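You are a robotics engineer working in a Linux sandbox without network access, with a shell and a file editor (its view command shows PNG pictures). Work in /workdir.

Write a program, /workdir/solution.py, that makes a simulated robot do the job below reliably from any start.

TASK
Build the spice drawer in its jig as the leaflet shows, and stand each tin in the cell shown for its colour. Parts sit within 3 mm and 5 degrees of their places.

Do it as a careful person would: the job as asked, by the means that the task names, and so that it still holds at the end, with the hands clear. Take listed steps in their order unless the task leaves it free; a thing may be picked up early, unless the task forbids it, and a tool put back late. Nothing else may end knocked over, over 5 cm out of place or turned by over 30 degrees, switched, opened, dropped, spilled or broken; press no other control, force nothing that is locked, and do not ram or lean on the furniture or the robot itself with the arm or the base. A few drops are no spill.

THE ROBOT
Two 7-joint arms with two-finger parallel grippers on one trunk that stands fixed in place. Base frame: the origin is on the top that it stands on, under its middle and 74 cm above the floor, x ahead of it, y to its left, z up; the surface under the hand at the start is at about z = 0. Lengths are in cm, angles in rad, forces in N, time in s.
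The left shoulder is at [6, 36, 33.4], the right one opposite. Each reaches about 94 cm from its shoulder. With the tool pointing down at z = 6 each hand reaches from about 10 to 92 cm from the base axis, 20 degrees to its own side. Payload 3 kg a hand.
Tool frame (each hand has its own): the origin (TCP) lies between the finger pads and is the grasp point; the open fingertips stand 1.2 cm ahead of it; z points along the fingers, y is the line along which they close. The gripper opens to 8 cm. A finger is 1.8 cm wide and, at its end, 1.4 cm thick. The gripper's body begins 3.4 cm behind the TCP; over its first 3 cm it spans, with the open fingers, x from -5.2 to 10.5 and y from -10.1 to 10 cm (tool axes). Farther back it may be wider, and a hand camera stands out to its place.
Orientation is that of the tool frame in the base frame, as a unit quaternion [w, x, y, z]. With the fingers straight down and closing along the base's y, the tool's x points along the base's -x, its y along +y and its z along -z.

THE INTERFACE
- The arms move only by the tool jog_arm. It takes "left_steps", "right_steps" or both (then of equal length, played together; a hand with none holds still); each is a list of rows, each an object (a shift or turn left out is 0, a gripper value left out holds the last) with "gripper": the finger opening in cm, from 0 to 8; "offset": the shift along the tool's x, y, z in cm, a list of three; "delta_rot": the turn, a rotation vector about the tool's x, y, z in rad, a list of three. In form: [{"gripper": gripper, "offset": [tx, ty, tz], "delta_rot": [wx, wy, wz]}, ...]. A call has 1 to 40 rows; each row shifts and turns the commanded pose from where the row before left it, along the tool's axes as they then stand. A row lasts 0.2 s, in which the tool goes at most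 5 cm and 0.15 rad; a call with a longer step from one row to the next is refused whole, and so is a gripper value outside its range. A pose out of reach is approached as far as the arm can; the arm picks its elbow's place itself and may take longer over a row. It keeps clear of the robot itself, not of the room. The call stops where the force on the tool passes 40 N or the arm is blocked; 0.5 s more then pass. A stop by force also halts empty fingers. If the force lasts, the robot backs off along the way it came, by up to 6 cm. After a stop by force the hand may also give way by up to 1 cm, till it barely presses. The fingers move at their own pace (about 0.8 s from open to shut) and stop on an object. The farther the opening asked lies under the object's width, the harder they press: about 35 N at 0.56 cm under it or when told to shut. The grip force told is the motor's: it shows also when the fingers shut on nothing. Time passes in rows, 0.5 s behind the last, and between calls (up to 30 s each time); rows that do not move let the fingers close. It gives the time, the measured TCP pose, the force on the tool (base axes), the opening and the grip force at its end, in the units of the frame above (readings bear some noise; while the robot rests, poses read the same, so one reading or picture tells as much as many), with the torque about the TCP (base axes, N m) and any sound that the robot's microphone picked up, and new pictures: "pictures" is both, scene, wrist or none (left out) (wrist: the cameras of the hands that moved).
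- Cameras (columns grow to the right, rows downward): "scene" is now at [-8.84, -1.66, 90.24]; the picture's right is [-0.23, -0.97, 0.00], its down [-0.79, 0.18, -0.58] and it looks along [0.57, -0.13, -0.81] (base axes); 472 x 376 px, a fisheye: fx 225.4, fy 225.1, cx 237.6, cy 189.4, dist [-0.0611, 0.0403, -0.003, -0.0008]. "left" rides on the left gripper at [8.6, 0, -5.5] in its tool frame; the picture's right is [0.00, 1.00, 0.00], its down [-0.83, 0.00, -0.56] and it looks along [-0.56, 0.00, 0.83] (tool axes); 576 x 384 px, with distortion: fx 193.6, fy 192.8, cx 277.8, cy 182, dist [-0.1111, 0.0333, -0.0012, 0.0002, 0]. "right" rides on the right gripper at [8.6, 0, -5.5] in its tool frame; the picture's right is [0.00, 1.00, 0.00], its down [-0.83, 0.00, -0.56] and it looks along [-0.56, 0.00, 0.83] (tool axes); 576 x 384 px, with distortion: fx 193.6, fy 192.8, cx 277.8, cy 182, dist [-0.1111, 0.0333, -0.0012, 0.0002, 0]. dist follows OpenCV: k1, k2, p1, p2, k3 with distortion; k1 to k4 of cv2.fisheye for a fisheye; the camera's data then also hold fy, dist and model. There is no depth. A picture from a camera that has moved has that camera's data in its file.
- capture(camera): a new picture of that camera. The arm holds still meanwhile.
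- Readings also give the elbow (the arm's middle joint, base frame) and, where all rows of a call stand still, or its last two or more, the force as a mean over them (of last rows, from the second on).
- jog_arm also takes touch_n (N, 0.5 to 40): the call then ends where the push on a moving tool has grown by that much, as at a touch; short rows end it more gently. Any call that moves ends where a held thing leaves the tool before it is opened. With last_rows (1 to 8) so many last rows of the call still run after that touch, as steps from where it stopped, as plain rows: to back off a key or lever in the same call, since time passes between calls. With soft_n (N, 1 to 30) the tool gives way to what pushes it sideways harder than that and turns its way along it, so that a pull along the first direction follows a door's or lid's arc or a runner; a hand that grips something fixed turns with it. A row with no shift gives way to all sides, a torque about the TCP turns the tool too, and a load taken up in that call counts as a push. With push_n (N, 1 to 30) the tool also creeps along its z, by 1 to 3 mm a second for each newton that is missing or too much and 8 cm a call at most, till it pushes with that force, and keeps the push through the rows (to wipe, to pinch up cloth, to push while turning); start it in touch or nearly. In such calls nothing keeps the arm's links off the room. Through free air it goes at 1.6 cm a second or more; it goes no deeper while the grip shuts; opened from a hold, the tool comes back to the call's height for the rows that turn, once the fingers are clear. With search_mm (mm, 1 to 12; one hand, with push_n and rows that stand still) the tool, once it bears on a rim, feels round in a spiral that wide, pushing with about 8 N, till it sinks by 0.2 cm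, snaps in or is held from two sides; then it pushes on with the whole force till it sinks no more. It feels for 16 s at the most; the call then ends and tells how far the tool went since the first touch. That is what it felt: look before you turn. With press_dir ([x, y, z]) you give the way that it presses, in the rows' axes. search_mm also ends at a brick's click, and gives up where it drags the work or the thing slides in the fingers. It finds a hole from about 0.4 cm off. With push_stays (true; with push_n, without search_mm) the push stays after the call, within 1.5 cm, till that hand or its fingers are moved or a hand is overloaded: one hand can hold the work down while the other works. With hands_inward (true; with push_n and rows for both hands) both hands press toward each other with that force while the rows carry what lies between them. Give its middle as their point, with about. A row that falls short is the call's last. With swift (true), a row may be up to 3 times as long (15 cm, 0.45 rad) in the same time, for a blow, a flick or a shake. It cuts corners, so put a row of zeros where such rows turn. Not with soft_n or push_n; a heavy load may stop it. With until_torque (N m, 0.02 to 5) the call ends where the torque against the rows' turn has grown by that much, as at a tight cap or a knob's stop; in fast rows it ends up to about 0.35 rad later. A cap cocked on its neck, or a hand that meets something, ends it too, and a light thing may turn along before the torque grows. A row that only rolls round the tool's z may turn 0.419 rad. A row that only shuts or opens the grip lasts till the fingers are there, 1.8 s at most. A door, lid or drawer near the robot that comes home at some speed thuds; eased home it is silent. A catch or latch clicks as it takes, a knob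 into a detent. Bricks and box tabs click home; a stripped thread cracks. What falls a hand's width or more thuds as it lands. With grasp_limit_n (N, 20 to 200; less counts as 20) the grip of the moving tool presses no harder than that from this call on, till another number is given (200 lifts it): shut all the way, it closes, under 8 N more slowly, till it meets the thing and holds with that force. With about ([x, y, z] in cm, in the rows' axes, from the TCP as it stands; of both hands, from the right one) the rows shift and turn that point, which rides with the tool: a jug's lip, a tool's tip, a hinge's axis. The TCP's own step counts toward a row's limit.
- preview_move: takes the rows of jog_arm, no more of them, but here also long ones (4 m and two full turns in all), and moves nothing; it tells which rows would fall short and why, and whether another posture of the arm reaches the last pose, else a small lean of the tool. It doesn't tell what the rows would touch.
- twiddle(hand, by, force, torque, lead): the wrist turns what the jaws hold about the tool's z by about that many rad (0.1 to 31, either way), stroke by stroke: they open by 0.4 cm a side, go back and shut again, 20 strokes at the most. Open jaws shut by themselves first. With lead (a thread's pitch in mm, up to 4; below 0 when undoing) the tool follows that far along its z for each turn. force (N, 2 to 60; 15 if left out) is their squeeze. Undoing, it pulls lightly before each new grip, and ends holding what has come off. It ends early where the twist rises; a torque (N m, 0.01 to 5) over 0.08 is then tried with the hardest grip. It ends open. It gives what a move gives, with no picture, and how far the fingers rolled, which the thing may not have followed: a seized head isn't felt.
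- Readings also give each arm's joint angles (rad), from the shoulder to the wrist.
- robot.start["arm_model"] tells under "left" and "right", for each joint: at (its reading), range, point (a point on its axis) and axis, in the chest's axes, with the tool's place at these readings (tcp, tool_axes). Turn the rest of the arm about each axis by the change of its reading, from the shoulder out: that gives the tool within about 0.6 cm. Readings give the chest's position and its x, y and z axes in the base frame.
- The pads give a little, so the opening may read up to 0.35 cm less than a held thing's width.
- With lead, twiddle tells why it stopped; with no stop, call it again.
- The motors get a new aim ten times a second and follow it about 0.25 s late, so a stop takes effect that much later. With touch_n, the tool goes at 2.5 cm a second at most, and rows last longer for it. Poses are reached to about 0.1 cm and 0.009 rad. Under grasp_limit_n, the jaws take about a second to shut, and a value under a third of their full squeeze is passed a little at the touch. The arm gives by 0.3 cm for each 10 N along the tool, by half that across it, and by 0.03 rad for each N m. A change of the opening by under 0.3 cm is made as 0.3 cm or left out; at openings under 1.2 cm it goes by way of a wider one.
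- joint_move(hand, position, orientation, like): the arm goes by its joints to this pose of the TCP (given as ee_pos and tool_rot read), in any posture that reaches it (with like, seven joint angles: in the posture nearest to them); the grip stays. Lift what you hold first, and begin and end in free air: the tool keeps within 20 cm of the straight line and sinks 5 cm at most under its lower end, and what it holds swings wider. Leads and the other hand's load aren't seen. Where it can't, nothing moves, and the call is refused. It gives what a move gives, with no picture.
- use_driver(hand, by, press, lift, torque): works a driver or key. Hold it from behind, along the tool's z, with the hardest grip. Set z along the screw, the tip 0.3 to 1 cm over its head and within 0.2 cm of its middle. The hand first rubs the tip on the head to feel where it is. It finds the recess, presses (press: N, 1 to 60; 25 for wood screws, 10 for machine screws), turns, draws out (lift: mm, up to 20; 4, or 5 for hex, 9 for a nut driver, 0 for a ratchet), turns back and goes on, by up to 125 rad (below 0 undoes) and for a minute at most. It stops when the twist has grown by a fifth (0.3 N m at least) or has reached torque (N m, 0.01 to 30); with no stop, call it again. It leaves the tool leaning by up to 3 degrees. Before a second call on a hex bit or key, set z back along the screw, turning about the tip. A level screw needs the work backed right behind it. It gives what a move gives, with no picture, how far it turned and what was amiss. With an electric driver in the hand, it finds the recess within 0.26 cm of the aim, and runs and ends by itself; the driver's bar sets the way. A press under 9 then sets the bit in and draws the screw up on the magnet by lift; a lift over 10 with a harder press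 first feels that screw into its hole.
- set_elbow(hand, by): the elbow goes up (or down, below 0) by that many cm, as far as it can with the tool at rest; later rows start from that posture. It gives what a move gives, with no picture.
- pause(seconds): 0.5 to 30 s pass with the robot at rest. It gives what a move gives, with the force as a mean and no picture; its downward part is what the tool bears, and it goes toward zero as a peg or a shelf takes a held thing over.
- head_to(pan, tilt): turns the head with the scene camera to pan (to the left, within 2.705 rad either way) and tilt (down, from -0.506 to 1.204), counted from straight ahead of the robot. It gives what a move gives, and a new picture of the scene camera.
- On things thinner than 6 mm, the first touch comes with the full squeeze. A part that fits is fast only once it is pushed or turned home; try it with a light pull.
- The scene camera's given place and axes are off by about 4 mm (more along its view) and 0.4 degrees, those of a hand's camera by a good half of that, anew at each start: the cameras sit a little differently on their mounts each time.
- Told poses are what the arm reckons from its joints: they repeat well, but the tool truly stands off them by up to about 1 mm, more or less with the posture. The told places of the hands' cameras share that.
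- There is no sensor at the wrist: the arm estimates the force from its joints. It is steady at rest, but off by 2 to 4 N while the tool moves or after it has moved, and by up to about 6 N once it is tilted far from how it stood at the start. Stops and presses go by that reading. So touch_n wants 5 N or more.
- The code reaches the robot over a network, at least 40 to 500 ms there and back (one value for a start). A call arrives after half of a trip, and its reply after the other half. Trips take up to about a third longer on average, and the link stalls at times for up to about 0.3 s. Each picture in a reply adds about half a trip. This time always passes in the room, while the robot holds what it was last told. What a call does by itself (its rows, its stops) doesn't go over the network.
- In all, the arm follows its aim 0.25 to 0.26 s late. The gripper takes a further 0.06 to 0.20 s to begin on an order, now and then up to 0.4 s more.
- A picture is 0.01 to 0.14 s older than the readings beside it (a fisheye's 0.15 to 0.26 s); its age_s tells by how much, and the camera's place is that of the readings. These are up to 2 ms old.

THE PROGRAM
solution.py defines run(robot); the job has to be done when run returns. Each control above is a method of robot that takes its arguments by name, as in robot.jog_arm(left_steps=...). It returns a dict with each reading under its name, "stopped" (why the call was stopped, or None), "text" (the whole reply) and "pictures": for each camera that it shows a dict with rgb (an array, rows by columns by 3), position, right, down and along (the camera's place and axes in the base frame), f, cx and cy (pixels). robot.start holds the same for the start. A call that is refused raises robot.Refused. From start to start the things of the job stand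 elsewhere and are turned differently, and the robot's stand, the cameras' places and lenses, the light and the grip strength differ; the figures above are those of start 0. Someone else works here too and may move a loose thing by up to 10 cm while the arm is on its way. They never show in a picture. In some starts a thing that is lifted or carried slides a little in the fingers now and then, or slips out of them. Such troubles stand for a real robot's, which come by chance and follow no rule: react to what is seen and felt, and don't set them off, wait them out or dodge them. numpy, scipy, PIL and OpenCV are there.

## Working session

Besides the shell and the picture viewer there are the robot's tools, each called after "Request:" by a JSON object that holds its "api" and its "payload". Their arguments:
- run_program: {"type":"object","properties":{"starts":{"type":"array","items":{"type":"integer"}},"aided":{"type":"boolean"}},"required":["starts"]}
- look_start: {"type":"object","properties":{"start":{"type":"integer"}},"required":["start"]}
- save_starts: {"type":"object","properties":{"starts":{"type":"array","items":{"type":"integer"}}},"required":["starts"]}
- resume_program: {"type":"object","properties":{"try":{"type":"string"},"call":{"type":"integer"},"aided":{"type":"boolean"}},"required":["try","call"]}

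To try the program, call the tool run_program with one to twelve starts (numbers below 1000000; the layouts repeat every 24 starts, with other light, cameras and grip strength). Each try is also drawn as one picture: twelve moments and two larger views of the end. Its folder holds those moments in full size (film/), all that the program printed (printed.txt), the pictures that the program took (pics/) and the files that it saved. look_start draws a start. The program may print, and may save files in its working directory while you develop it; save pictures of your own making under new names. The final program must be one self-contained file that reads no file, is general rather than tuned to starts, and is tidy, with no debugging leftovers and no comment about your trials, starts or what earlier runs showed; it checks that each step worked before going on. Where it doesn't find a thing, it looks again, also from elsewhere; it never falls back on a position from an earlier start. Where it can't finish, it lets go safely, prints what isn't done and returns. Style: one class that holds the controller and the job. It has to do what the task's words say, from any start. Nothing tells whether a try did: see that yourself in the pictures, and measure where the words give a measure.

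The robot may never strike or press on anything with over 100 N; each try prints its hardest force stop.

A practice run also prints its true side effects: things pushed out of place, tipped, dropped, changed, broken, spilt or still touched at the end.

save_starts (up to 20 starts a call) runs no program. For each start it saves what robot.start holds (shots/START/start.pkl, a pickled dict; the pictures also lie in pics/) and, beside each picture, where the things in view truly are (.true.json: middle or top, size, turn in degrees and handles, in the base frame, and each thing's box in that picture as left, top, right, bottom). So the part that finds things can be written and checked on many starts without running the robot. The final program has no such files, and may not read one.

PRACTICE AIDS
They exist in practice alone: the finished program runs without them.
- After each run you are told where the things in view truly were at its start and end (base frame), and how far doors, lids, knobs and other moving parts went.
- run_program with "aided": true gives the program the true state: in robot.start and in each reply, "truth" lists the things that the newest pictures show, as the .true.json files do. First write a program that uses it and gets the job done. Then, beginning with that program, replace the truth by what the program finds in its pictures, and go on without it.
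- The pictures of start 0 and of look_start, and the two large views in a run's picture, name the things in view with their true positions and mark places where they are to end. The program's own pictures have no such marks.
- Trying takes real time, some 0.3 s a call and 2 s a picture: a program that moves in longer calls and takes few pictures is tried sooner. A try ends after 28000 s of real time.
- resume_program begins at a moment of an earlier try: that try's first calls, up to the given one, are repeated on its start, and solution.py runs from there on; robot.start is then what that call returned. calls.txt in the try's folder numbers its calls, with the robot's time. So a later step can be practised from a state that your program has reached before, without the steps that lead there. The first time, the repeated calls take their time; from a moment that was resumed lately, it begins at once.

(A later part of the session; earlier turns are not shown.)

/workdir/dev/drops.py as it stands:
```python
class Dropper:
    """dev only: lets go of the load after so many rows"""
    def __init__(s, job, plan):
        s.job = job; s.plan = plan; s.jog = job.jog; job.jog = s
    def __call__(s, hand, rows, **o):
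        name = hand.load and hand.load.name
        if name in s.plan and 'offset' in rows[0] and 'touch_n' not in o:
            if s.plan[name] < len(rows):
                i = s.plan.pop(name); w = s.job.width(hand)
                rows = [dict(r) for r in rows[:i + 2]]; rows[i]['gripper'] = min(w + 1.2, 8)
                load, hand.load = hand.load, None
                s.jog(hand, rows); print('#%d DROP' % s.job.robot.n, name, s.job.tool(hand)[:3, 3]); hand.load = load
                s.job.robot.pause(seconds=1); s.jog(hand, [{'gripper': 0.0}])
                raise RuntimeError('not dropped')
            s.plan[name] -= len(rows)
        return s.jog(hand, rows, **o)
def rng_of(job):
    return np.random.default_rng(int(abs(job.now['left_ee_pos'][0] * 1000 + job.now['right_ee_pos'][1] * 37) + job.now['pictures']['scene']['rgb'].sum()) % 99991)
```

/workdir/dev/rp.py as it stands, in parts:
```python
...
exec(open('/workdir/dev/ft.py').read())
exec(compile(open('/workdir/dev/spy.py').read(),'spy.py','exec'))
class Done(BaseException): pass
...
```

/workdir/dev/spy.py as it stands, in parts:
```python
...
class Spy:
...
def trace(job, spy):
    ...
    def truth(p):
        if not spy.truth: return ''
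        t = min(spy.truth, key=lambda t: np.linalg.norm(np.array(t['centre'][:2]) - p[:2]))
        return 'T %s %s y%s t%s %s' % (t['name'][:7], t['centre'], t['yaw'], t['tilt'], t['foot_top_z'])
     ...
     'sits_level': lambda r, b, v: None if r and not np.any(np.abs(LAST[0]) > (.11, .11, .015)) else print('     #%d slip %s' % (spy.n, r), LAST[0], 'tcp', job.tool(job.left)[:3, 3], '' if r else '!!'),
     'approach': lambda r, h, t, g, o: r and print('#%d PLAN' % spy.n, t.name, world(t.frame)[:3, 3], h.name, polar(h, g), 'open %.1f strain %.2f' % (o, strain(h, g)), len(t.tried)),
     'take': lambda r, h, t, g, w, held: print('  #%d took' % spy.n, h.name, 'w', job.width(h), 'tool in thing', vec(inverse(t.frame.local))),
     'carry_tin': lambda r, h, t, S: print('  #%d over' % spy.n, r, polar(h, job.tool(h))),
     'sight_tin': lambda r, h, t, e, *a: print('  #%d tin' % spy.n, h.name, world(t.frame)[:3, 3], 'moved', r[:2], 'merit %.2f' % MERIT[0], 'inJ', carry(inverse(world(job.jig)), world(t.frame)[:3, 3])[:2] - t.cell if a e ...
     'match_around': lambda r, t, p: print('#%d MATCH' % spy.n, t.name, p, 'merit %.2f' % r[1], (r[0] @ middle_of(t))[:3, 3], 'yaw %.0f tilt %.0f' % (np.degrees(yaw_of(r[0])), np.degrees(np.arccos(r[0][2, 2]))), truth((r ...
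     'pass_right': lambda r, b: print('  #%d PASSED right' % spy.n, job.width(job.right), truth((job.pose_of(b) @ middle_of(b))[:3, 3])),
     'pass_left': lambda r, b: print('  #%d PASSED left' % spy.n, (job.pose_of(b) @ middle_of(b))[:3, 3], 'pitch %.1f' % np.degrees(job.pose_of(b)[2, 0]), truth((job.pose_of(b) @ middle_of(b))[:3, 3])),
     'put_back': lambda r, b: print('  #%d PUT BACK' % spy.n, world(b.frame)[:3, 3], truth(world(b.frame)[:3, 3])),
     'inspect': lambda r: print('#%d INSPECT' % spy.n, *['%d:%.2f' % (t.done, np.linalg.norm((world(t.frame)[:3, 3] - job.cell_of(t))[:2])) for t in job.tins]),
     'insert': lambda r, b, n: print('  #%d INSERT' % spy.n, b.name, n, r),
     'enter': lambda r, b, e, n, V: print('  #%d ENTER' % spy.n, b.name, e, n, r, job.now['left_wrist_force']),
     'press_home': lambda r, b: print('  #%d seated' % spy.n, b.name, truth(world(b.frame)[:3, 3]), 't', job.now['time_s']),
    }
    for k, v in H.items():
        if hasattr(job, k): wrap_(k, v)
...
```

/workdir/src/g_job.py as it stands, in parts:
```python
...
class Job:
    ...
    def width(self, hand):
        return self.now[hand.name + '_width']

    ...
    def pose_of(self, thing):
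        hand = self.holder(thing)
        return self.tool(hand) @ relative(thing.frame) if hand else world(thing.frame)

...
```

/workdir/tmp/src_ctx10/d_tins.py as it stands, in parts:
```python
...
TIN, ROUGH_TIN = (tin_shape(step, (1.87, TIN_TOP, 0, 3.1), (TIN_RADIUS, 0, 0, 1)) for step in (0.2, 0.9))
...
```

```bash
cd /workdir && cat src/i_tins.py src/f_grips.py
```

```text
    # ------------------------------------------------------------ tins

    def cell_of(self, tin):
        return carry(world(self.jig), (*tin.cell, FLOOR))

    def rests(self, hand, hold, spot, cloud, most):
        """The poses in which the hand has room to set a tin down on that spot."""
        room = TIGHT if spot[2] > FLOOR / 2 else ROOMY
        return grips_about(hand, pose(spot), hold.rest, cloud, hold.width + room.slack, room.gap, most)

    def tin_grips(self, tin, *spared):
        """The hands, holds, grips and openings that have room at a tin; first those that will do in its cell too."""
        T, cloud = world(tin.frame), self.obstacles(tin, *spared, spacing=0.7)
        first = TIGHT if T[2, 3] > FLOOR / 2 else ROOMY
        plans = [(most, first, CAP_HOLDS, True) for most in (0.35, 0.6) if stands(T)]
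        plans += [(most, room, holds, False) for most, kinds in product((0.6, 1.15), ((PASS_HOLDS, CAP_HOLDS), (LAY_HOLDS,)))
                  for room, holds in product((ROOMY, TIGHT), kinds)]
        for most, room, holds, direct in plans:
            for hold, hand in product(holds, sorted(self.hands[::-1], key=lambda hand: hand.parked)):
                if not direct or next(self.rests(hand, hold, self.cell_of(tin), cloud, most), None) is not None:
                    opening = min(hold.width + room.slack, 8)
                    for grip in islice(grips_about(hand, T, hold.local, cloud, opening, room.gap, most), 6):
                        yield hand, hold, grip, opening

    def go_to_tin(self, tin):
        """Bring a hand over the tin. Gives hand and grip, or None."""
        for hand, tin.hold, grip, opening in self.tin_grips(tin):
            if self.approach(hand, tin, grip, opening):
                return hand, grip
        return tin.tried.clear()

    def blocker(self, tin):
        """The loose tin that is most in the way at this one, if any is near."""
        gaps = [(apart(world(t.frame), world(tin.frame))[0], t) for t in self.tins if t is not tin and t.frame and not t.done]
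        near = [t for gap, t in sorted(gaps, key=lambda entry: entry[0]) if gap < 16]
        return max(near, key=lambda t: len(list(islice(self.tin_grips(tin, t), 8))), default=None)

    def free_spots(self, tin):
        """Places on the table beside the jig from which an upright hand can take the tin on to its cell with ease."""
        def effort(hand, spot):
            return strain(hand, from_polar(hand, *polar(hand, pose(spot))[:2], 7))

        spots = carry(world(self.jig), grid(np.arange(-6, 30, 2), np.arange(-46, -23, 2), [0]))
        gaps = cKDTree(self.obstacles()[:, :2]).query(spots[:, :2])[0]
        hands = [hand for hand in self.hands if effort(hand, self.cell_of(tin)) < 0.7]
        efforts = np.array([min([1] + [effort(hand, spot) for hand in hands]) for spot in spots])
        return [spots[k] for k in np.argsort(20 * efforts - gaps.clip(0, 12)) if gaps[k] > 4.5 and efforts[k] < 0.4]

    def lies_handy(self, T, cloud):
        """Whether a tin that lies as T can be taken with ease in a hold by which it gets upright."""
        return any(True for hand, hold in product(self.hands, PASS_HOLDS + CAP_HOLDS)
                   for _ in grips_about(hand, T, hold.local, cloud, hold.width + ROOMY.slack, 0.7, 0.3))

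    def sight_tin(self, hand, tin, reach, built=()):
        """See exactly where a tin is that is thought to be under the hand. Gives how far off that was."""
        view, T = self.look(hand), world(tin.frame)
        place = make_frame(pose(T[:3, 3]), play=make_play((0.3, 0.3, 0.05, 0, 0, 0)))
        tin.frame, outline = make_frame(shifted(T, -T[:3, 3]), place, shape=TIN), NEAR_TIN if stands(T) else FALLEN_TIN
        self.stage([view], [tin.frame], outline)
        search([view], view.bodies[0], grid(span(reach, 0.1), span(reach, 0.1), [0], [0], [0], [0]), 1.0, place)
        self.stage([view], [tin.frame, *built], outline)
        fit([view], [frame.play for frame in (place, *built)], (3, 2))
        self.stage([view], [tin.frame], outline)
        if edge_merit([view]) < (0.15 if built else 0.3):
            tin.frame = make_frame(T, shape=TIN)
            self.lose(tin, 'is not where it was')
        if stands(T):
            note_colours(view, tin)
        return (world(tin.frame) - T)[:3, 3] * (1, 1, 0)

    def aim(self, hand, tin, grip):
        """Correct a grip by how the tin shows under the hand. A tin that lies on the table is followed while it rolls."""
        T = world(tin.frame)
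        if stands(T):
            return shifted(grip, self.sight_tin(hand, tin, 1.6))
        if (T @ middle_of(tin))[2, 3] > TIN_RADIUS + 0.4:
            return grip
        for _ in range(6):
            rolled = self.sight_tin(hand, tin, 2.2)
            grip = shifted(grip, rolled)
            if np.linalg.norm(rolled) < 0.2:
                return grip
            self.move(hand, raised(grip, 5), step=0.3, touch_n=10)
        return self.lose(tin, 'keeps rolling')

    def pass_tin(self, giver, tin):
        """Turn up the cap of a tin that is held by its body, and take it over by that with the other hand."""
        taker, hold = self.other(giver), CAP_HOLDS[0]
        self.travel(giver, downward((40, -2 * giver.side, 22), -1.7 * giver.side, np.pi / 2), 22)
        grip = self.pose_of(tin) @ pose(turn=(0, 0, np.pi)) @ hold.local
        self.grip(taker, hold.width + 2.5)
        self.travel(taker, raised(grip, 5), 30)
        self.take(taker, tin, grip, hold.width, inverse(hold.local))
        tin.hold = hold
        self.grip(giver, 8)
        self.move(giver, self.tool(giver) @ pose((0, 0, -9)), step=2)
        return taker

    def carry_tin(self, hand, tin, spots):
        """Carry the held tin over the first of these spots at which its hold will do. Gives that spot."""
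        def rests(spot, choosy):
            poses = self.rests(hand, tin.hold, spot, cloud, 0.4 if choosy and spot[2] < FLOOR / 2 else 0.9)
            return islice((T for T in poses if tin.hold.stands or not choosy or self.lies_handy(T @ tin.frame.local, cloud)), 3)

        self.make_room_for(hand)
        cloud = self.obstacles(spacing=0.7)
        for spot, rest in islice(((s, T) for choosy in (True, False) for s in spots for T in rests(s, choosy)), 24):
            if way := self.way_to(hand, shifted(rest, (0, 0, 6.5)), 16.5, 6, [rest]):
                self.follow(hand, way)
                return spot
        raise RuntimeError(f'the {tin.name} cannot be carried anywhere')

    def set_tin(self, hand, tin, spot):
        """Set the held tin down on the spot beneath it: its cell, or one on the table."""
        level, in_cell = self.tool(hand), spot[2] > FLOOR / 2
        if in_cell:
            view = self.look(hand)
            self.stage([view], self.built())
            view.screens.append(make_frame(tin.frame.local, view.tool, shape=TIN))
            fit([view], [frame.play for frame in self.built()])
            spot = self.cell_of(tin)
        goal = shifted(level, spot - (level @ tin.frame.local @ tin.hold.local @ inverse(tin.hold.rest))[:3, 3])
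        self.move(hand, shifted(goal, (0, 0, 6)), step=0.25)
        if self.move(hand, shifted(goal, (0, 0, 1.2)), step=0.5, touch_n=10):
            self.move(hand, shifted(goal, (0, 0, -0.9)), step=0.2, touch_n=7)
        if self.tool(hand)[2, 3] > goal[2, 3] + 1.5:
            self.move(hand, level, step=1)
            raise RuntimeError(f'the {tin.name} does not come down on its place')
        self.put(tin, make_frame(pose(spot) if tin.hold.stands else self.pose_of(tin), shape=TIN))
        tin.tried.clear()
        self.release(hand, tin.hold.width + (TIGHT if in_cell else ROOMY).slack)
        if not tin.hold.stands:
            self.lose(tin, 'lies on the table and may have rolled')

    def centre_tin(self, hand, tin):
        """See that the tin under the hand stands in the middle of its cell, and shift it there if not."""
        for limit in (0.14, 0.16, 0.19, 0.22, 0.25):
            self.sight_tin(hand, tin, 0.5, self.built())
            foot = world(tin.frame)[:3, 3]
            miss = (self.cell_of(tin) - foot) * (1, 1, 0)
            tin.done = np.linalg.norm(miss) < limit
            if tin.done:
                return tin.tried.clear()
            grip = pose(foot, (0, 0, yaw_of(self.tool(hand)))) @ tin.hold.local
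            self.take(hand, tin, grip, tin.hold.width, inverse(tin.hold.local))
            self.move(hand, *[shifted(self.tool(hand), miss * part + (0, 0, up)) for part, up in
                              ((0, 0.4), (1, 0.6), (1, -0.2))], step=0.15, touch_n=10)
            self.put(tin, make_frame(pose(self.cell_of(tin)), shape=TIN))
            self.release(hand, tin.hold.width + TIGHT.slack)
        raise RuntimeError(f'the {tin.name} does not stay in the middle of its cell')

    def move_tin(self, tin, aside=False):
        """Bring a tin one step on: into its cell or, if that can't be or isn't wanted yet, to a free spot."""
        hand, spots = self.holder(tin), self.free_spots(tin)
        if hand:
            spots = spots[tin.steps % 3 * 5:] or spots
        else:
            found, T = self.go_to_tin(tin), world(tin.frame)
            if not found:
                near = None if aside else self.blocker(tin)
                if not near:
                    self.lose(tin, 'is where no hand can take it')
                return self.move_tin(near, aside=True)
            hand, grip = found
            if stands(T) and np.linalg.norm(T[:3, 3] - self.cell_of(tin)) < 0.8:
                return self.centre_tin(hand, tin)
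            self.take(hand, tin, self.aim(hand, tin, grip), tin.hold.width, inverse(tin.hold.local))
            if not stands(T):
                self.move(hand, raised(self.tool(hand), 5), step=0.6)
            if stands(T) or tin.hold.passes:
                spots = [self.cell_of(tin)][aside:] + spots
            if tin.hold.passes:
                hand = self.pass_tin(hand, tin)
        spot = self.carry_tin(hand, tin, spots)
        self.set_tin(hand, tin, spot)
        if spot[2] > FLOOR / 2:
            self.centre_tin(hand, tin)

    def inspect(self):
        """Look over the filled drawer. A tin that doesn't show in the middle of its cell isn't done."""
        views = self.look_around(carry(world(self.jig), (11, 0, 0)))
        frames = [make_frame(pose(self.cell_of(tin)), play=make_play((0.3, 0.3, 0, 0, 0, 0)), shape=TIN) for tin in self.tins]
        for tin, frame in zip(self.tins, frames):
            self.put(tin, frame)
        self.stage(views, frames + self.built())
        fit(views, [frame.play for frame in frames + self.built() + [view.tool for view in views]], (5, 4, 3, 2))
        for k, tin in enumerate(self.tins):
            miss = (world(tin.frame)[:3, 3] - self.cell_of(tin))[:2]
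            tin.done = np.linalg.norm(miss) < 0.22 and found_share(*[view.bodies[k] for view in views]) > 0.3

    # ------------------------------------------------------------ the whole

    def attempt(self, step, *arguments):
        """Take a step. Tells whether it went well, and prints why not."""
        try:
            step(*arguments)
        except (RuntimeError, self.robot.Refused) as trouble:
            print(f'Trouble: {trouble}.')
            return False
        return True

    def work(self):
        """Work on what is in hand or lost, else on the first thing that isn't done. Tells whether all get done."""
        things = self.boards + self.tins
        while thing := next(iter([t for t in things if self.holder(t) or not t.frame] + [t for t in things if not t.done]), None):
            thing.steps += 1
            if thing.steps > MOST_STEPS:
                return False
            self.attempt(self.unroll, self.right)
            self.attempt(self.locate if not thing.frame else self.move_tin if thing.shape is TIN else self.mount_board, thing)
        return True

    def clear_away(self, hand):
        """Park a hand. What it still holds is first lowered till it rests on something."""
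        if hand.load:
            self.to_height(hand, 2, 0.3, touch_n=8)
            self.put(hand.load, None)
            self.release(hand, self.width(hand) + 1.5, 8)
        self.park(hand)

    def run(self):
        if any(self.attempt(self.survey, aside) for aside in (0, 5, -4)) and self.work():
            self.attempt(self.inspect)
            self.work()
        for hand in sorted(self.hands, key=lambda hand: hand.parked):
            self.attempt(self.clear_away, hand)
        missing = [thing.name for thing in self.boards + self.tins if not thing.done]
        print('Not done: ' + ', '.join(missing) + '.' if missing else 'The drawer is built and filled.')


def run(robot):
    Job(robot).run()


# ---------------------------------------------------------------- ways to hold things

def cap_hold(lean):
    """A way to take a tin by its cap, to stand it up, with the fingers leaning so far off its axis: the tool's pose on
    the tin, its pose over a spot as it sets the tin down, and the width between the fingers."""
    local = downward((0, 0, 5.4 + 1.2 * np.cos(lean) + 0.9 * np.sin(abs(lean))), 0, lean)
    return Record(local=local, rest=local, width=2 * CAP_RADIUS, stands=True, passes=False)


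def body_hold(local, pitch, width, passes=False):
    """The same for a way to take a lying tin with the fingertips: to pass it to the other hand if that has room at
    its cap, else to lay it down elsewhere."""
    back = pose((0, 0, -0.6))
    return Record(local=local @ back, rest=downward((0, 0, TIN_RADIUS), 0, pitch) @ back, width=width, stands=False,
                  passes=passes)


def side_hold(side, pitch, z, passes=False):
    return body_hold(downward((0, 0, z), 0, pitch + side * np.pi / 2), pitch, 2 * TIN_RADIUS, passes)


CAP_HOLDS = [cap_hold(lean) for lean in (0, -0.3, 0.3, -0.55, 0.55, -0.8, 0.8, -1.05, -1.25)]
PASS_HOLDS = [side_hold(1, *hold, True) for hold in ((0, 2.8), (0, 1.5), (0.3, 3), (0.3, 1.5), (-0.3, 1.5))]
LAY_HOLDS = [side_hold(side, pitch, z) for pitch, z, side in product((0, -0.35, 0.3, -0.7), (3, 1.5), (-1, 1))]
LAY_HOLDS += [body_hold(pose((0, 0, TIN_TOP / 2), (side * np.pi / 2, 0, 0)), 0, TIN_TOP) for side in (1, -1)]


def raised(T, by):
    """A tool pose moved up as steeply as it can be without moving along the line on which the fingers close."""
    up = np.eye(3)[2] - T[2, 1] * T[:3, 1]
    return shifted(T, by * up / np.linalg.norm(up))


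def grips_about(hand, axis, local, cloud, opening, gap, most):
    """The poses, turned about an axis, in which the hand has room and no more than that strain; the easiest first."""
    cloud, room = cloud[np.linalg.norm(cloud - axis[:3, 3], axis=1) < 36], hand_room(opening)
    grips = [axis @ pose(turn=(0, 0, turn)) @ local for turn in np.arange(36) * np.pi / 18]
    grips = [T for T in grips if abs(T[2, 1]) < 0.3 and T[2, 2] < -0.3 and strain(hand, T) < most]
    grips.sort(key=lambda T: strain(hand, T) + abs(T[2, 1]) + T[2, 2])
    return (T for T in grips if all(clearance(cloud, room, raised(T, up)) > gap for up in (0, 2, 5, 10)))


def end_hold(board):
    """The pose on a board of the hand that takes it by its end, to turn it upright."""
    return downward((board.half - 1.4, 0, board.height / 2), np.pi, np.pi / 2)


def board_holds(board):
    """Ways to take a board from each of its four sides: the tool's pose on it before and after the closing fingers
    have twisted it straight, its width, their opening, and how much can go wrong."""
    for side in range(4):
        width, extent = (board.height, board.thick) if side % 2 else (board.thick, board.height)
        depths = (extent + 0.6, extent - 0.08, extent - 0.25) if side % 2 else (1.8, 1.3, 0.8)
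        for twist, pitch, (rank, depth), slack in product(span(0.45 if side % 2 else 0.9, 0.15), (0, 0.2, -0.3, -0.6),
                                                          enumerate(depths), (1.4, 0.7)):
            pinched = min(depth, extent)
            seat = middle_of(board) @ pose(turn=(side * np.pi / 2, 0, 0)) @ pose((0, 0, (extent - pinched) / 2))
            tool = downward((0, 0, pinched / 2 - depth + 1.2 * np.cos(pitch) + 0.9 * np.sin(abs(pitch))), 0, pitch)
            yield Record(before=seat @ pose(turn=(twist, 0, 0)) @ tool, after=seat @ tool, width=width, from_top=not side,
                         opening=width / np.cos(twist) + (2 * depth - pinched) * np.tan(abs(twist)) + slack,
                         risk=(side > 0) + abs(twist) + 2 * twist ** 2 + abs(pitch) + 0.3 * rank + 0.6 / slack)


def board_grips(hand, board, T, cloud):
    """The grips in which the hand has room for a board that lies as T, the surest first. The fingertips may just
    touch down. A grip that isn't from the board's top leaves room for the other hand at its end."""
    options = []
    for twin, hold in product(board.twins, board_holds(board)):
        grip = T @ twin @ hold.before
        if grip[2, 2] < -0.6 and abs(grip[2, 1]) < 0.6:
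            for along in span(board.half - 1.8, 1.2):
                moved = shifted(grip, along * (T @ twin)[:3, 0])
                options.append((hold.risk + abs(along) / 8, strain(hand, moved), moved, hold, along))
    cloud, own = cloud[np.linalg.norm(cloud - T[:3, 3], axis=1) < 45], carry(T, surface(board.shape.blocks, 0.7))
    other_hand = surface(np.array([[(2, 20), (-10.5, 10.5), (-10.5, 10.5)]]), 2) + (board.half, 0, board.height / 2)
    for _, strained, grip, hold, along in sorted(options, key=lambda option: option[0] + option[1]):
        room, after = hand_room(hold.opening), shifted(hold.after, (along, 0, 0))
        if (strained < 1.15 and all(clearance(cloud, room, raised(grip, up)) > 0.1 for up in (0.2, 1.5, 4, 9))
                and clearance(cloud, room[:3], grip) > 0.25 and gap_to(own, room, grip) > 0.05
                and (hold.from_top or gap_to(other_hand, room, after) > 0.7)):
            yield Record(pose=grip, held=inverse(after), width=hold.width, opening=hold.opening)
```

```bash
cd /workdir && python - <<'E'
import re
s=open('dev/spy.py').read()
if "'pass_tin'" not in s:
    s=s.replace("     'put_back':","     'pass_tin': lambda r, g, t: print('  #%d PASSED TIN to' % spy.n, r.name, job.width(r), truth(job.pose_of(t)[:3, 3])),\n     'put_back':")
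    open('dev/spy.py','w').write(s)
E
./mk.sh dev/spy.py dev/drops.py dev/chaos_t.py; cat src/f_arms.py; cat dev/chaos_b.py
```

```text
# ---------------------------------------------------------------- arms, and ways for them

CRUISE = 17.0
MOUNT_ERROR = (0.17, 0.17, 0.17, 0.003, 0.003, 0.003)
ARM_ERROR = (0.05, 0.05, 0.05, 0.0015, 0.0015, 0.0015)
ARM_JITTER = (0.01, 0.01, 0.01, 0.0004, 0.0004, 0.0004)


def make_hand(start, name):
    model, tool = start['arm_model'][name], pose(start[name + '_ee_pos'])
    tool[:3, :3] = Rotation.from_matrix(np.transpose(model['tool_axes'])).as_matrix()
    told = inverse(tool) @ told_pose(start['pictures'][name])
    return Record(name=name, side=1 if name == 'left' else -1, load=None, parked=False, rolled=False, trail=[],
                  told=told, mount=make_frame(told, play=make_play(MOUNT_ERROR)),
                  shoulder=np.add(model['point'][0], start['chest position'])[:2])


def hand_room(opening):
    """The boxes that a hand and its wrist fill, in the tool's frame."""
    half = opening / 2
    body = [(-3.2, 3.2, -10.3, 10.3, -16, -3.4), (-5.4, 10.8, -2.2, 2.2, -11, -4), (-5.5, 5.5, -5.5, 5.5, -28, -11)]
    fingers = mirrored((-0.9, 0.9, half, half + 1.5, -1.2, 1.2), (-1.1, 1.1, half, half + 2.8, -3.4, -1.2))
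    return np.reshape(body + fingers, (-1, 3, 2))


def bounds(points):
    return np.c_[points.min(0), points.max(0)]


def surface(blocks, spacing=1.5):
    """Points all over the tops and sides of some boxes."""
    clouds = []
    for block in blocks:
        points = grid(*[np.linspace(low, high, int((high - low) / spacing) + 2) for low, high in block])
        clouds.append(points[(points == block[:, 1]).any(1) | (points[:, :2] == block[:2, 0]).any(1)])
    return np.concatenate(clouds)


def column(foot, top, radius):
    return np.concatenate([ring(radius, 0, span(3, 0.4)) + centre for centre in np.linspace(foot, top, 12)])


def gap_to(cloud, room, T):
    """The gap between a cloud of points and the boxes of a room at that pose."""
    points = carry(inverse(T), cloud).T.copy()
    outside = (np.maximum(np.maximum(box[:, :1] - points, points - box[:, 1:]), 0) for box in room)
    return np.sqrt(min((part ** 2).sum(0).min(initial=1e4) for part in outside))


def clearance(cloud, room, T):
    """The same, or the gap to the table if that is less."""
    above = T[2, 3] + (room * T[2, :3, None]).min(2).sum(1).min()
    return min(above, gap_to(cloud, room, T)) if above > 0 else above


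def polar(hand, T):
    """A tool pose about the hand's shoulder: radius, bearing, height, yaw off the bearing, pitch, roll."""
    x, y = T[:2, 3] - hand.shoulder
    bearing, middle = np.arctan2(y, x), -hand.side * np.pi / 4
    return np.array([np.hypot(x, y), bearing, T[2, 3], middle + wrap(yaw_of(T) - bearing - middle),
                     np.arctan2(-T[2, 0], -T[2, 2]), np.arcsin(T[2, 1].clip(-1, 1))])


def from_polar(hand, radius, bearing, z, yaw=0.0, pitch=0.0, roll=0.0):
    x, y = hand.shoulder + radius * np.array([np.cos(bearing), np.sin(bearing)])
    return downward((x, y, z), yaw + bearing, pitch, roll)


def strain(hand, T):
    """How awkward a pose is, by the wrist's place and twist: 0 at ease, about 1 at the arm's limits."""
    wrist, twist = carry(T, (0, 0, -20.7)), abs(polar(hand, T)[3] * hand.side + 0.5)
    own = np.linalg.norm(wrist - (*hand.shoulder, 33.4))
    other, mast = (np.linalg.norm(wrist[:2] - place) for place in (hand.shoulder * (1, -1), 0))
    return twist / 20 + max((35 - own) / 9, (own - 70) / 9, (33 - other) / 13, (17 - mast) / 7, (3 - wrist[0]) / 6,
                            (twist - 1.7) / 1.1, 0)


def sweep(hand, stops):
    """Closely spaced poses through some polar ones."""
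    poses = []
    for a, b in zip(stops, stops[1:]):
        count = int(np.ceil(np.linalg.norm((b - a) / (4, 4 / max(a[0], b[0]), 4, 0.13, 0.13, 0.13))))
        poses += [from_polar(hand, *stop) for stop in np.linspace(a, b, count + 1)[1:]]
    return poses


def porch(hand, stop):
    """For a polar pose between the two arms' feet or near the other arm's: the one in front of the robot by which it
    is entered and left."""
    T = from_polar(hand, *stop)
    x, y, _ = T[:3, 3]
    if x < 20 and abs(y) < 30:
        return polar(hand, shifted(T, (28 - x, np.clip(y, -10, 10) - y, 0)))
    return polar(hand, shifted(T, (36 - x, 6 * hand.side, 0))) if x < 32 and y * hand.side < -16 else stop


def ways(hand, start, goal, room, cloud, height=CRUISE):
    """Ways up, around the shoulder and down again on which the room stays clear of the cloud."""
    a, b = polar(hand, start), polar(hand, goal)
    for z, radius in product((height, height + 8, 40), (None, 48, 36, 60)):
        over_a, over_b = (np.r_[p[:2], max(p[2], z), p[3:]] for p in (a, b))
        out_a, out_b = (porch(hand, p) for p in (over_a, over_b)) if apart(start, goal)[0] > 6 else (over_a, over_b)
        inner = [np.r_[radius, p[1:4], 0, 0] for p in (out_a, out_b) if radius]
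        across = sweep(hand, [over_a, out_a, *inner, out_b, over_b])
        down = sweep(hand, [over_b, b])[:-1] + [goal]
        margin = min([1.2] + [clearance(cloud, room, T) - 0.1 for T in across[:1] + across[-1:]])
        if margin > 0 and all(clearance(cloud, room, T) > gap for part, gap in ((down, 0), (across, margin)) for T in part):
            yield sweep(hand, [a, over_a]) + across + down


def rows_through(poses, step=4.5, turn=0.14):
    """The rows of jog_arm that lead from the first pose through the others, each making up for the last's rounding."""
    rows, reached = [], poses[0]
    for a, b in zip(poses, poses[1:]):
        change = inverse(a) @ b
        shift, spin = change[:3, 3], turn_of(change)
        count = int(max(np.linalg.norm(shift) / step, np.linalg.norm(spin) / turn)) + 1
        for part in np.linspace(0, 1, count + 1)[1:]:
            change = inverse(reached) @ a @ pose(part * shift, part * spin)
            rows.append({'offset': change[:3, 3].round(2).tolist(), 'delta_rot': turn_of(change).round(3).tolist()})
            reached = reached @ pose(*rows[-1].values())
    return rows


def apart(A, B):
    """How far two poses differ: in place, and in turn."""
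    return np.linalg.norm(A[:3, 3] - B[:3, 3]), np.linalg.norm(turn_of(inverse(A) @ B))
def bulk_work(self, things):
    failed = []
    while thing := next(iter([t for t in things if self.holder(t) or not t.frame] + [t for t in things if not t.done]), None):
        thing.steps += 1
        if thing.steps > 9:
            print('#%d GIVEUP' % self.robot.n, thing.name); failed.append(thing.name); things = [t for t in things if t is not thing]
            if self.holder(thing) or thing.shape is not TIN: break
            continue
        self.attempt(self.unroll, self.right)
        self.attempt(self.locate if not thing.frame else self.move_tin if thing.shape is TIN else self.mount_board, thing)
    TROUBLES[:] = ['%d troubles' % len(TROUBLES)] + ['GIVEUP ' + f for f in failed]
def script(job):
    rng = rng_of(job); plan = {}
    for k in rng.permutation(9)[:6]: plan[job.boards[k].name] = int(rng.integers(2, 9) if rng.random() < 0.8 else rng.integers(9, 16))
    print(plan); Dropper(job, plan)
    if any(job.attempt(job.survey, a) for a in (0, 5, -4)): bulk_work(job, job.boards)
    for hand in sorted(job.hands, key=lambda hand: hand.parked): job.attempt(job.clear_away, hand)
```

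Request:
{"api": "run_program", "payload": {"starts": [73,74,76,77], "aided": true}}

```text
start 73: the program ran to its end; ended at 1368 s after 815 calls; force stops 0; side effects: none; picture: runs/034_start73/film.png
truly, at the start (base frame, cm): drawer side middle [37.1, 28.5, 3.2], turned 0.0 degrees; drawer side middle [37.1, 32.2, 3.2], turned 0.0 degrees; drawer back middle [37.5, 35.9, 3.2], turned 0.0 degrees; long divider middle [37.5, 39.6, 2.4], turned 0.0 degrees; long divider middle [37.5, 43.3, 2.4], turned 0.0 degrees; short divider middle [29.0, 47.0, 2.4], turned 0.0 degrees; short divider middle [29.0, 50.7, 2.4], turned 0.0 degrees; short divider middle [45.9, 47.0, 2.4], turned 0.0 degrees; short divider middle [45.9, 50.7, 2.4], turned 0.0 degrees; paprika tin middle [20.1, -41.9, 3.5], turned 85.0 degrees; sage tin middle [15.9, -25.6, 3.5], turned -27.0 degrees; turmeric tin middle [24.8, -21.4, 3.5], turned -140.0 degrees; pepper tin middle [8.2, -10.8, 3.5], turned -40.0 degrees; mace tin middle [47.9, -21.3, 3.5], turned -63.0 degrees; juniper tin middle [33.1, -36.3, 3.5], turned -25.0 degrees; salt tin middle [40.1, -19.5, 3.5], turned -18.0 degrees
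truly, at the end (base frame, cm): drawer side middle [39.5, 22.3, 3.4], turned 0.0 degrees; drawer side middle [39.5, -8.3, 3.4], turned 0.0 degrees; drawer back middle [47.5, 6.9, 3.4], turned -90.0 degrees; long divider middle [41.2, 6.9, 2.6], turned -90.0 degrees; long divider middle [35.2, 6.9, 2.6], turned -90.0 degrees; short divider middle [40.6, 9.9, 2.6], turned 0.0 degrees; short divider middle [40.6, 15.9, 2.6], turned 0.0 degrees; short divider middle [40.6, -2.0, 2.6], turned 0.0 degrees; short divider middle [40.6, 4.0, 2.6], turned 0.0 degrees; paprika tin middle [44.2, 19.0, 4.3], turned -130.0 degrees; sage tin middle [58.6, -36.0, 2.3], turned 100.0 degrees; turmeric tin middle [44.2, 6.8, 4.3], turned -82.0 degrees; pepper tin middle [44.1, 0.9, 4.3], turned -2.0 degrees; mace tin middle [44.2, -5.0, 4.3], turned -43.0 degrees; juniper tin middle [38.2, 19.0, 4.3], turned 65.0 degrees; salt tin middle [38.2, 13.0, 4.3], turned 22.0 degrees
END|9|9|cpu 173||9 troubles|GIVEUP tin for cell 2

start 74: the program ran to its end; ended at 1681 s after 932 calls; force stops 0; side effects: none; picture: runs/034_start74/film.png
truly, at the start (base frame, cm): drawer side middle [37.1, 28.5, 3.2], turned 0.0 degrees; drawer side middle [37.1, 32.2, 3.2], turned 0.0 degrees; drawer back middle [37.5, 35.9, 3.2], turned 0.0 degrees; long divider middle [37.5, 39.6, 2.4], turned 0.0 degrees; long divider middle [37.5, 43.3, 2.4], turned 0.0 degrees; short divider middle [29.0, 47.0, 2.4], turned 0.0 degrees; short divider middle [29.0, 50.7, 2.4], turned 0.0 degrees; short divider middle [45.9, 47.0, 2.4], turned 0.0 degrees; short divider middle [45.9, 50.7, 2.4], turned 0.0 degrees; paprika tin middle [28.0, -36.7, 3.5], turned -134.0 degrees; sage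 tin middle [59.5, -24.4, 3.5], turned -97.0 degrees; turmeric tin middle [18.9, -12.3, 3.5], turned -73.0 degrees; pepper tin middle [20.2, -4.6, 3.5], turned -21.0 degrees; mace tin middle [42.9, -44.6, 3.5], turned -119.0 degrees; juniper tin middle [40.0, -19.8, 3.5], turned 16.0 degrees; salt tin middle [20.0, 12.7, 3.5], turned 116.0 degrees
truly, at the end (base frame, cm): drawer side middle [39.7, 22.3, 3.4], turned 0.0 degrees; drawer side middle [39.6, -8.3, 3.4], turned 0.0 degrees; drawer back middle [47.6, 6.9, 3.4], turned -90.0 degrees; long divider middle [41.3, 7.0, 2.6], turned -90.0 degrees; long divider middle [35.3, 7.1, 2.6], turned -90.0 degrees; short divider middle [40.8, 10.0, 2.6], turned -1.0 degrees; short divider middle [40.8, 16.0, 2.6], turned -1.0 degrees; short divider middle [40.8, -2.0, 2.6], turned -1.0 degrees; short divider middle [40.7, 4.0, 2.6], turned -1.0 degrees; paprika tin middle [44.3, 19.0, 4.3], turned 47.0 degrees; sage tin middle [44.3, 13.0, 4.3], turned -20.0 degrees; turmeric tin middle [44.2, 7.0, 4.3], turned 109.0 degrees; pepper tin middle [44.3, 0.9, 4.3], turned -51.0 degrees; mace tin middle [38.3, 7.0, 4.3], turned -50.0 degrees; juniper tin middle [38.2, 19.1, 4.3], turned 56.0 degrees; salt tin middle [38.4, 13.1, 4.3], turned 104.0 degrees
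END|9|9|cpu 264||13 troubles|GIVEUP tin for cell 9

start 76: the program ran to its end; ended at 1908 s after 1224 calls; force stops 0; side effects: drawer tin basil was dropped, not set down; drawer tin turmeric was dropped, not set down; drawer tin pepper was dropped, not set down; drawer tin cloves was dropped, not set down; drawer tin sumac was dropped, not set down; picture: runs/034_start76/film.png
truly, at the start (base frame, cm): drawer side middle [37.1, 28.5, 3.2], turned 0.0 degrees; drawer side middle [37.1, 32.2, 3.2], turned 0.0 degrees; drawer back middle [37.5, 35.9, 3.2], turned 0.0 degrees; long divider middle [37.5, 39.6, 2.4], turned 0.0 degrees; long divider middle [37.5, 43.3, 2.4], turned 0.0 degrees; short divider middle [29.0, 47.0, 2.4], turned 0.0 degrees; short divider middle [29.0, 50.7, 2.4], turned 0.0 degrees; short divider middle [45.9, 47.0, 2.4], turned 0.0 degrees; short divider middle [45.9, 50.7, 2.4], turned 0.0 degrees; paprika tin middle [43.0, -38.4, 3.5], turned 115.0 degrees; sage tin middle [7.8, -14.3, 3.5], turned 70.0 degrees; turmeric tin middle [19.9, 13.1, 3.5], turned -162.0 degrees; pepper tin middle [43.1, -27.4, 3.5], turned -135.0 degrees; mace tin middle [31.5, -27.1, 3.5], turned 11.0 degrees; juniper tin middle [23.1, -28.5, 3.5], turned 91.0 degrees; salt tin middle [52.0, -32.1, 3.5], turned 9.0 degrees
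truly, at the end (base frame, cm): drawer side middle [39.6, 22.3, 3.4], turned 0.0 degrees; drawer side middle [39.7, -8.3, 3.4], turned 0.0 degrees; drawer back middle [47.6, 6.9, 3.4], turned -90.0 degrees; long divider middle [41.3, 6.9, 2.6], turned -90.0 degrees; long divider middle [35.3, 6.9, 2.6], turned -90.0 degrees; short divider middle [40.7, 10.0, 2.6], turned 0.0 degrees; short divider middle [40.7, 15.9, 2.6], turned 0.0 degrees; short divider middle [40.8, -2.0, 2.6], turned 0.0 degrees; short divider middle [40.7, 4.0, 2.6], turned 0.0 degrees; paprika tin middle [44.3, 19.1, 4.3], turned 175.0 degrees; sage tin middle [44.3, 13.0, 4.3], turned 130.0 degrees; turmeric tin middle [44.3, 7.0, 4.3], turned 166.0 degrees; pepper tin middle [49.0, -15.1, 2.3], turned -21.0 degrees; mace tin middle [44.2, -5.1, 4.3], turned -52.0 degrees; juniper tin middle [38.3, 19.0, 4.3], turned 51.0 degrees; salt tin middle [38.2, 13.0, 4.3], turned 68.0 degrees
END|9|8|cpu 340||16 troubles|GIVEUP tin for cell 4|GIVEUP tin for cell 10

start 77: the program ran to its end; ended at 1326 s after 839 calls; force stops 0; side effects: none; picture: runs/034_start77/film.png
truly, at the start (base frame, cm): drawer side middle [37.1, 23.5, 3.2], turned 0.0 degrees; drawer side middle [37.1, 27.2, 3.2], turned 0.0 degrees; drawer back middle [37.5, 30.9, 3.2], turned 0.0 degrees; long divider middle [37.5, 34.6, 2.4], turned 0.0 degrees; long divider middle [37.5, 38.3, 2.4], turned 0.0 degrees; short divider middle [29.0, 42.0, 2.4], turned 0.0 degrees; short divider middle [29.0, 45.7, 2.4], turned 0.0 degrees; short divider middle [45.9, 42.0, 2.4], turned 0.0 degrees; short divider middle [45.9, 45.7, 2.4], turned 0.0 degrees; paprika tin middle [24.6, -23.5, 3.5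], turned 174.0 degrees; sage tin middle [50.2, -25.2, 3.5], turned -146.0 degrees; turmeric tin middle [18.3, -37.5, 3.5], turned -5.0 degrees; pepper tin middle [7.1, -12.6, 3.5], turned -89.0 degrees; mace tin middle [25.2, -36.3, 3.5], turned -158.0 degrees; juniper tin middle [40.1, -43.1, 3.5], turned 139.0 degrees; salt tin middle [38.9, -19.9, 3.5], turned -80.0 degrees
truly, at the end (base frame, cm): drawer side middle [39.6, 17.3, 3.4], turned 0.0 degrees; drawer side middle [39.6, -13.4, 3.4], turned 0.0 degrees; drawer back middle [47.6, 1.9, 3.4], turned -90.0 degrees; long divider middle [41.3, 1.9, 2.6], turned -90.0 degrees; long divider middle [35.3, 2.0, 2.6], turned -90.0 degrees; short divider middle [40.7, 5.0, 2.6], turned 0.0 degrees; short divider middle [40.7, 10.9, 2.6], turned 0.0 degrees; short divider middle [40.7, -7.1, 2.6], turned 0.0 degrees; short divider middle [40.7, -1.0, 2.6], turned 0.0 degrees; paprika tin middle [44.3, 14.1, 4.3], turned 134.0 degrees; sage tin middle [54.9, -14.3, 4.0], turned -124.0 degrees; turmeric tin middle [44.6, 2.0, 4.3], turned 140.0 degrees; pepper tin middle [44.4, -4.1, 4.3], turned -98.0 degrees; mace tin middle [44.3, -10.1, 4.3], turned 171.0 degrees; juniper tin middle [37.6, 2.1, 5.5], turned -16.0 degrees; salt tin middle [58.1, -44.0, 3.5], turned -110.0 degrees
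END|9|4|cpu 211||18 troubles|GIVEUP tin for cell 2|GIVEUP tin for cell 6|#839 right hand does not get to its g
```

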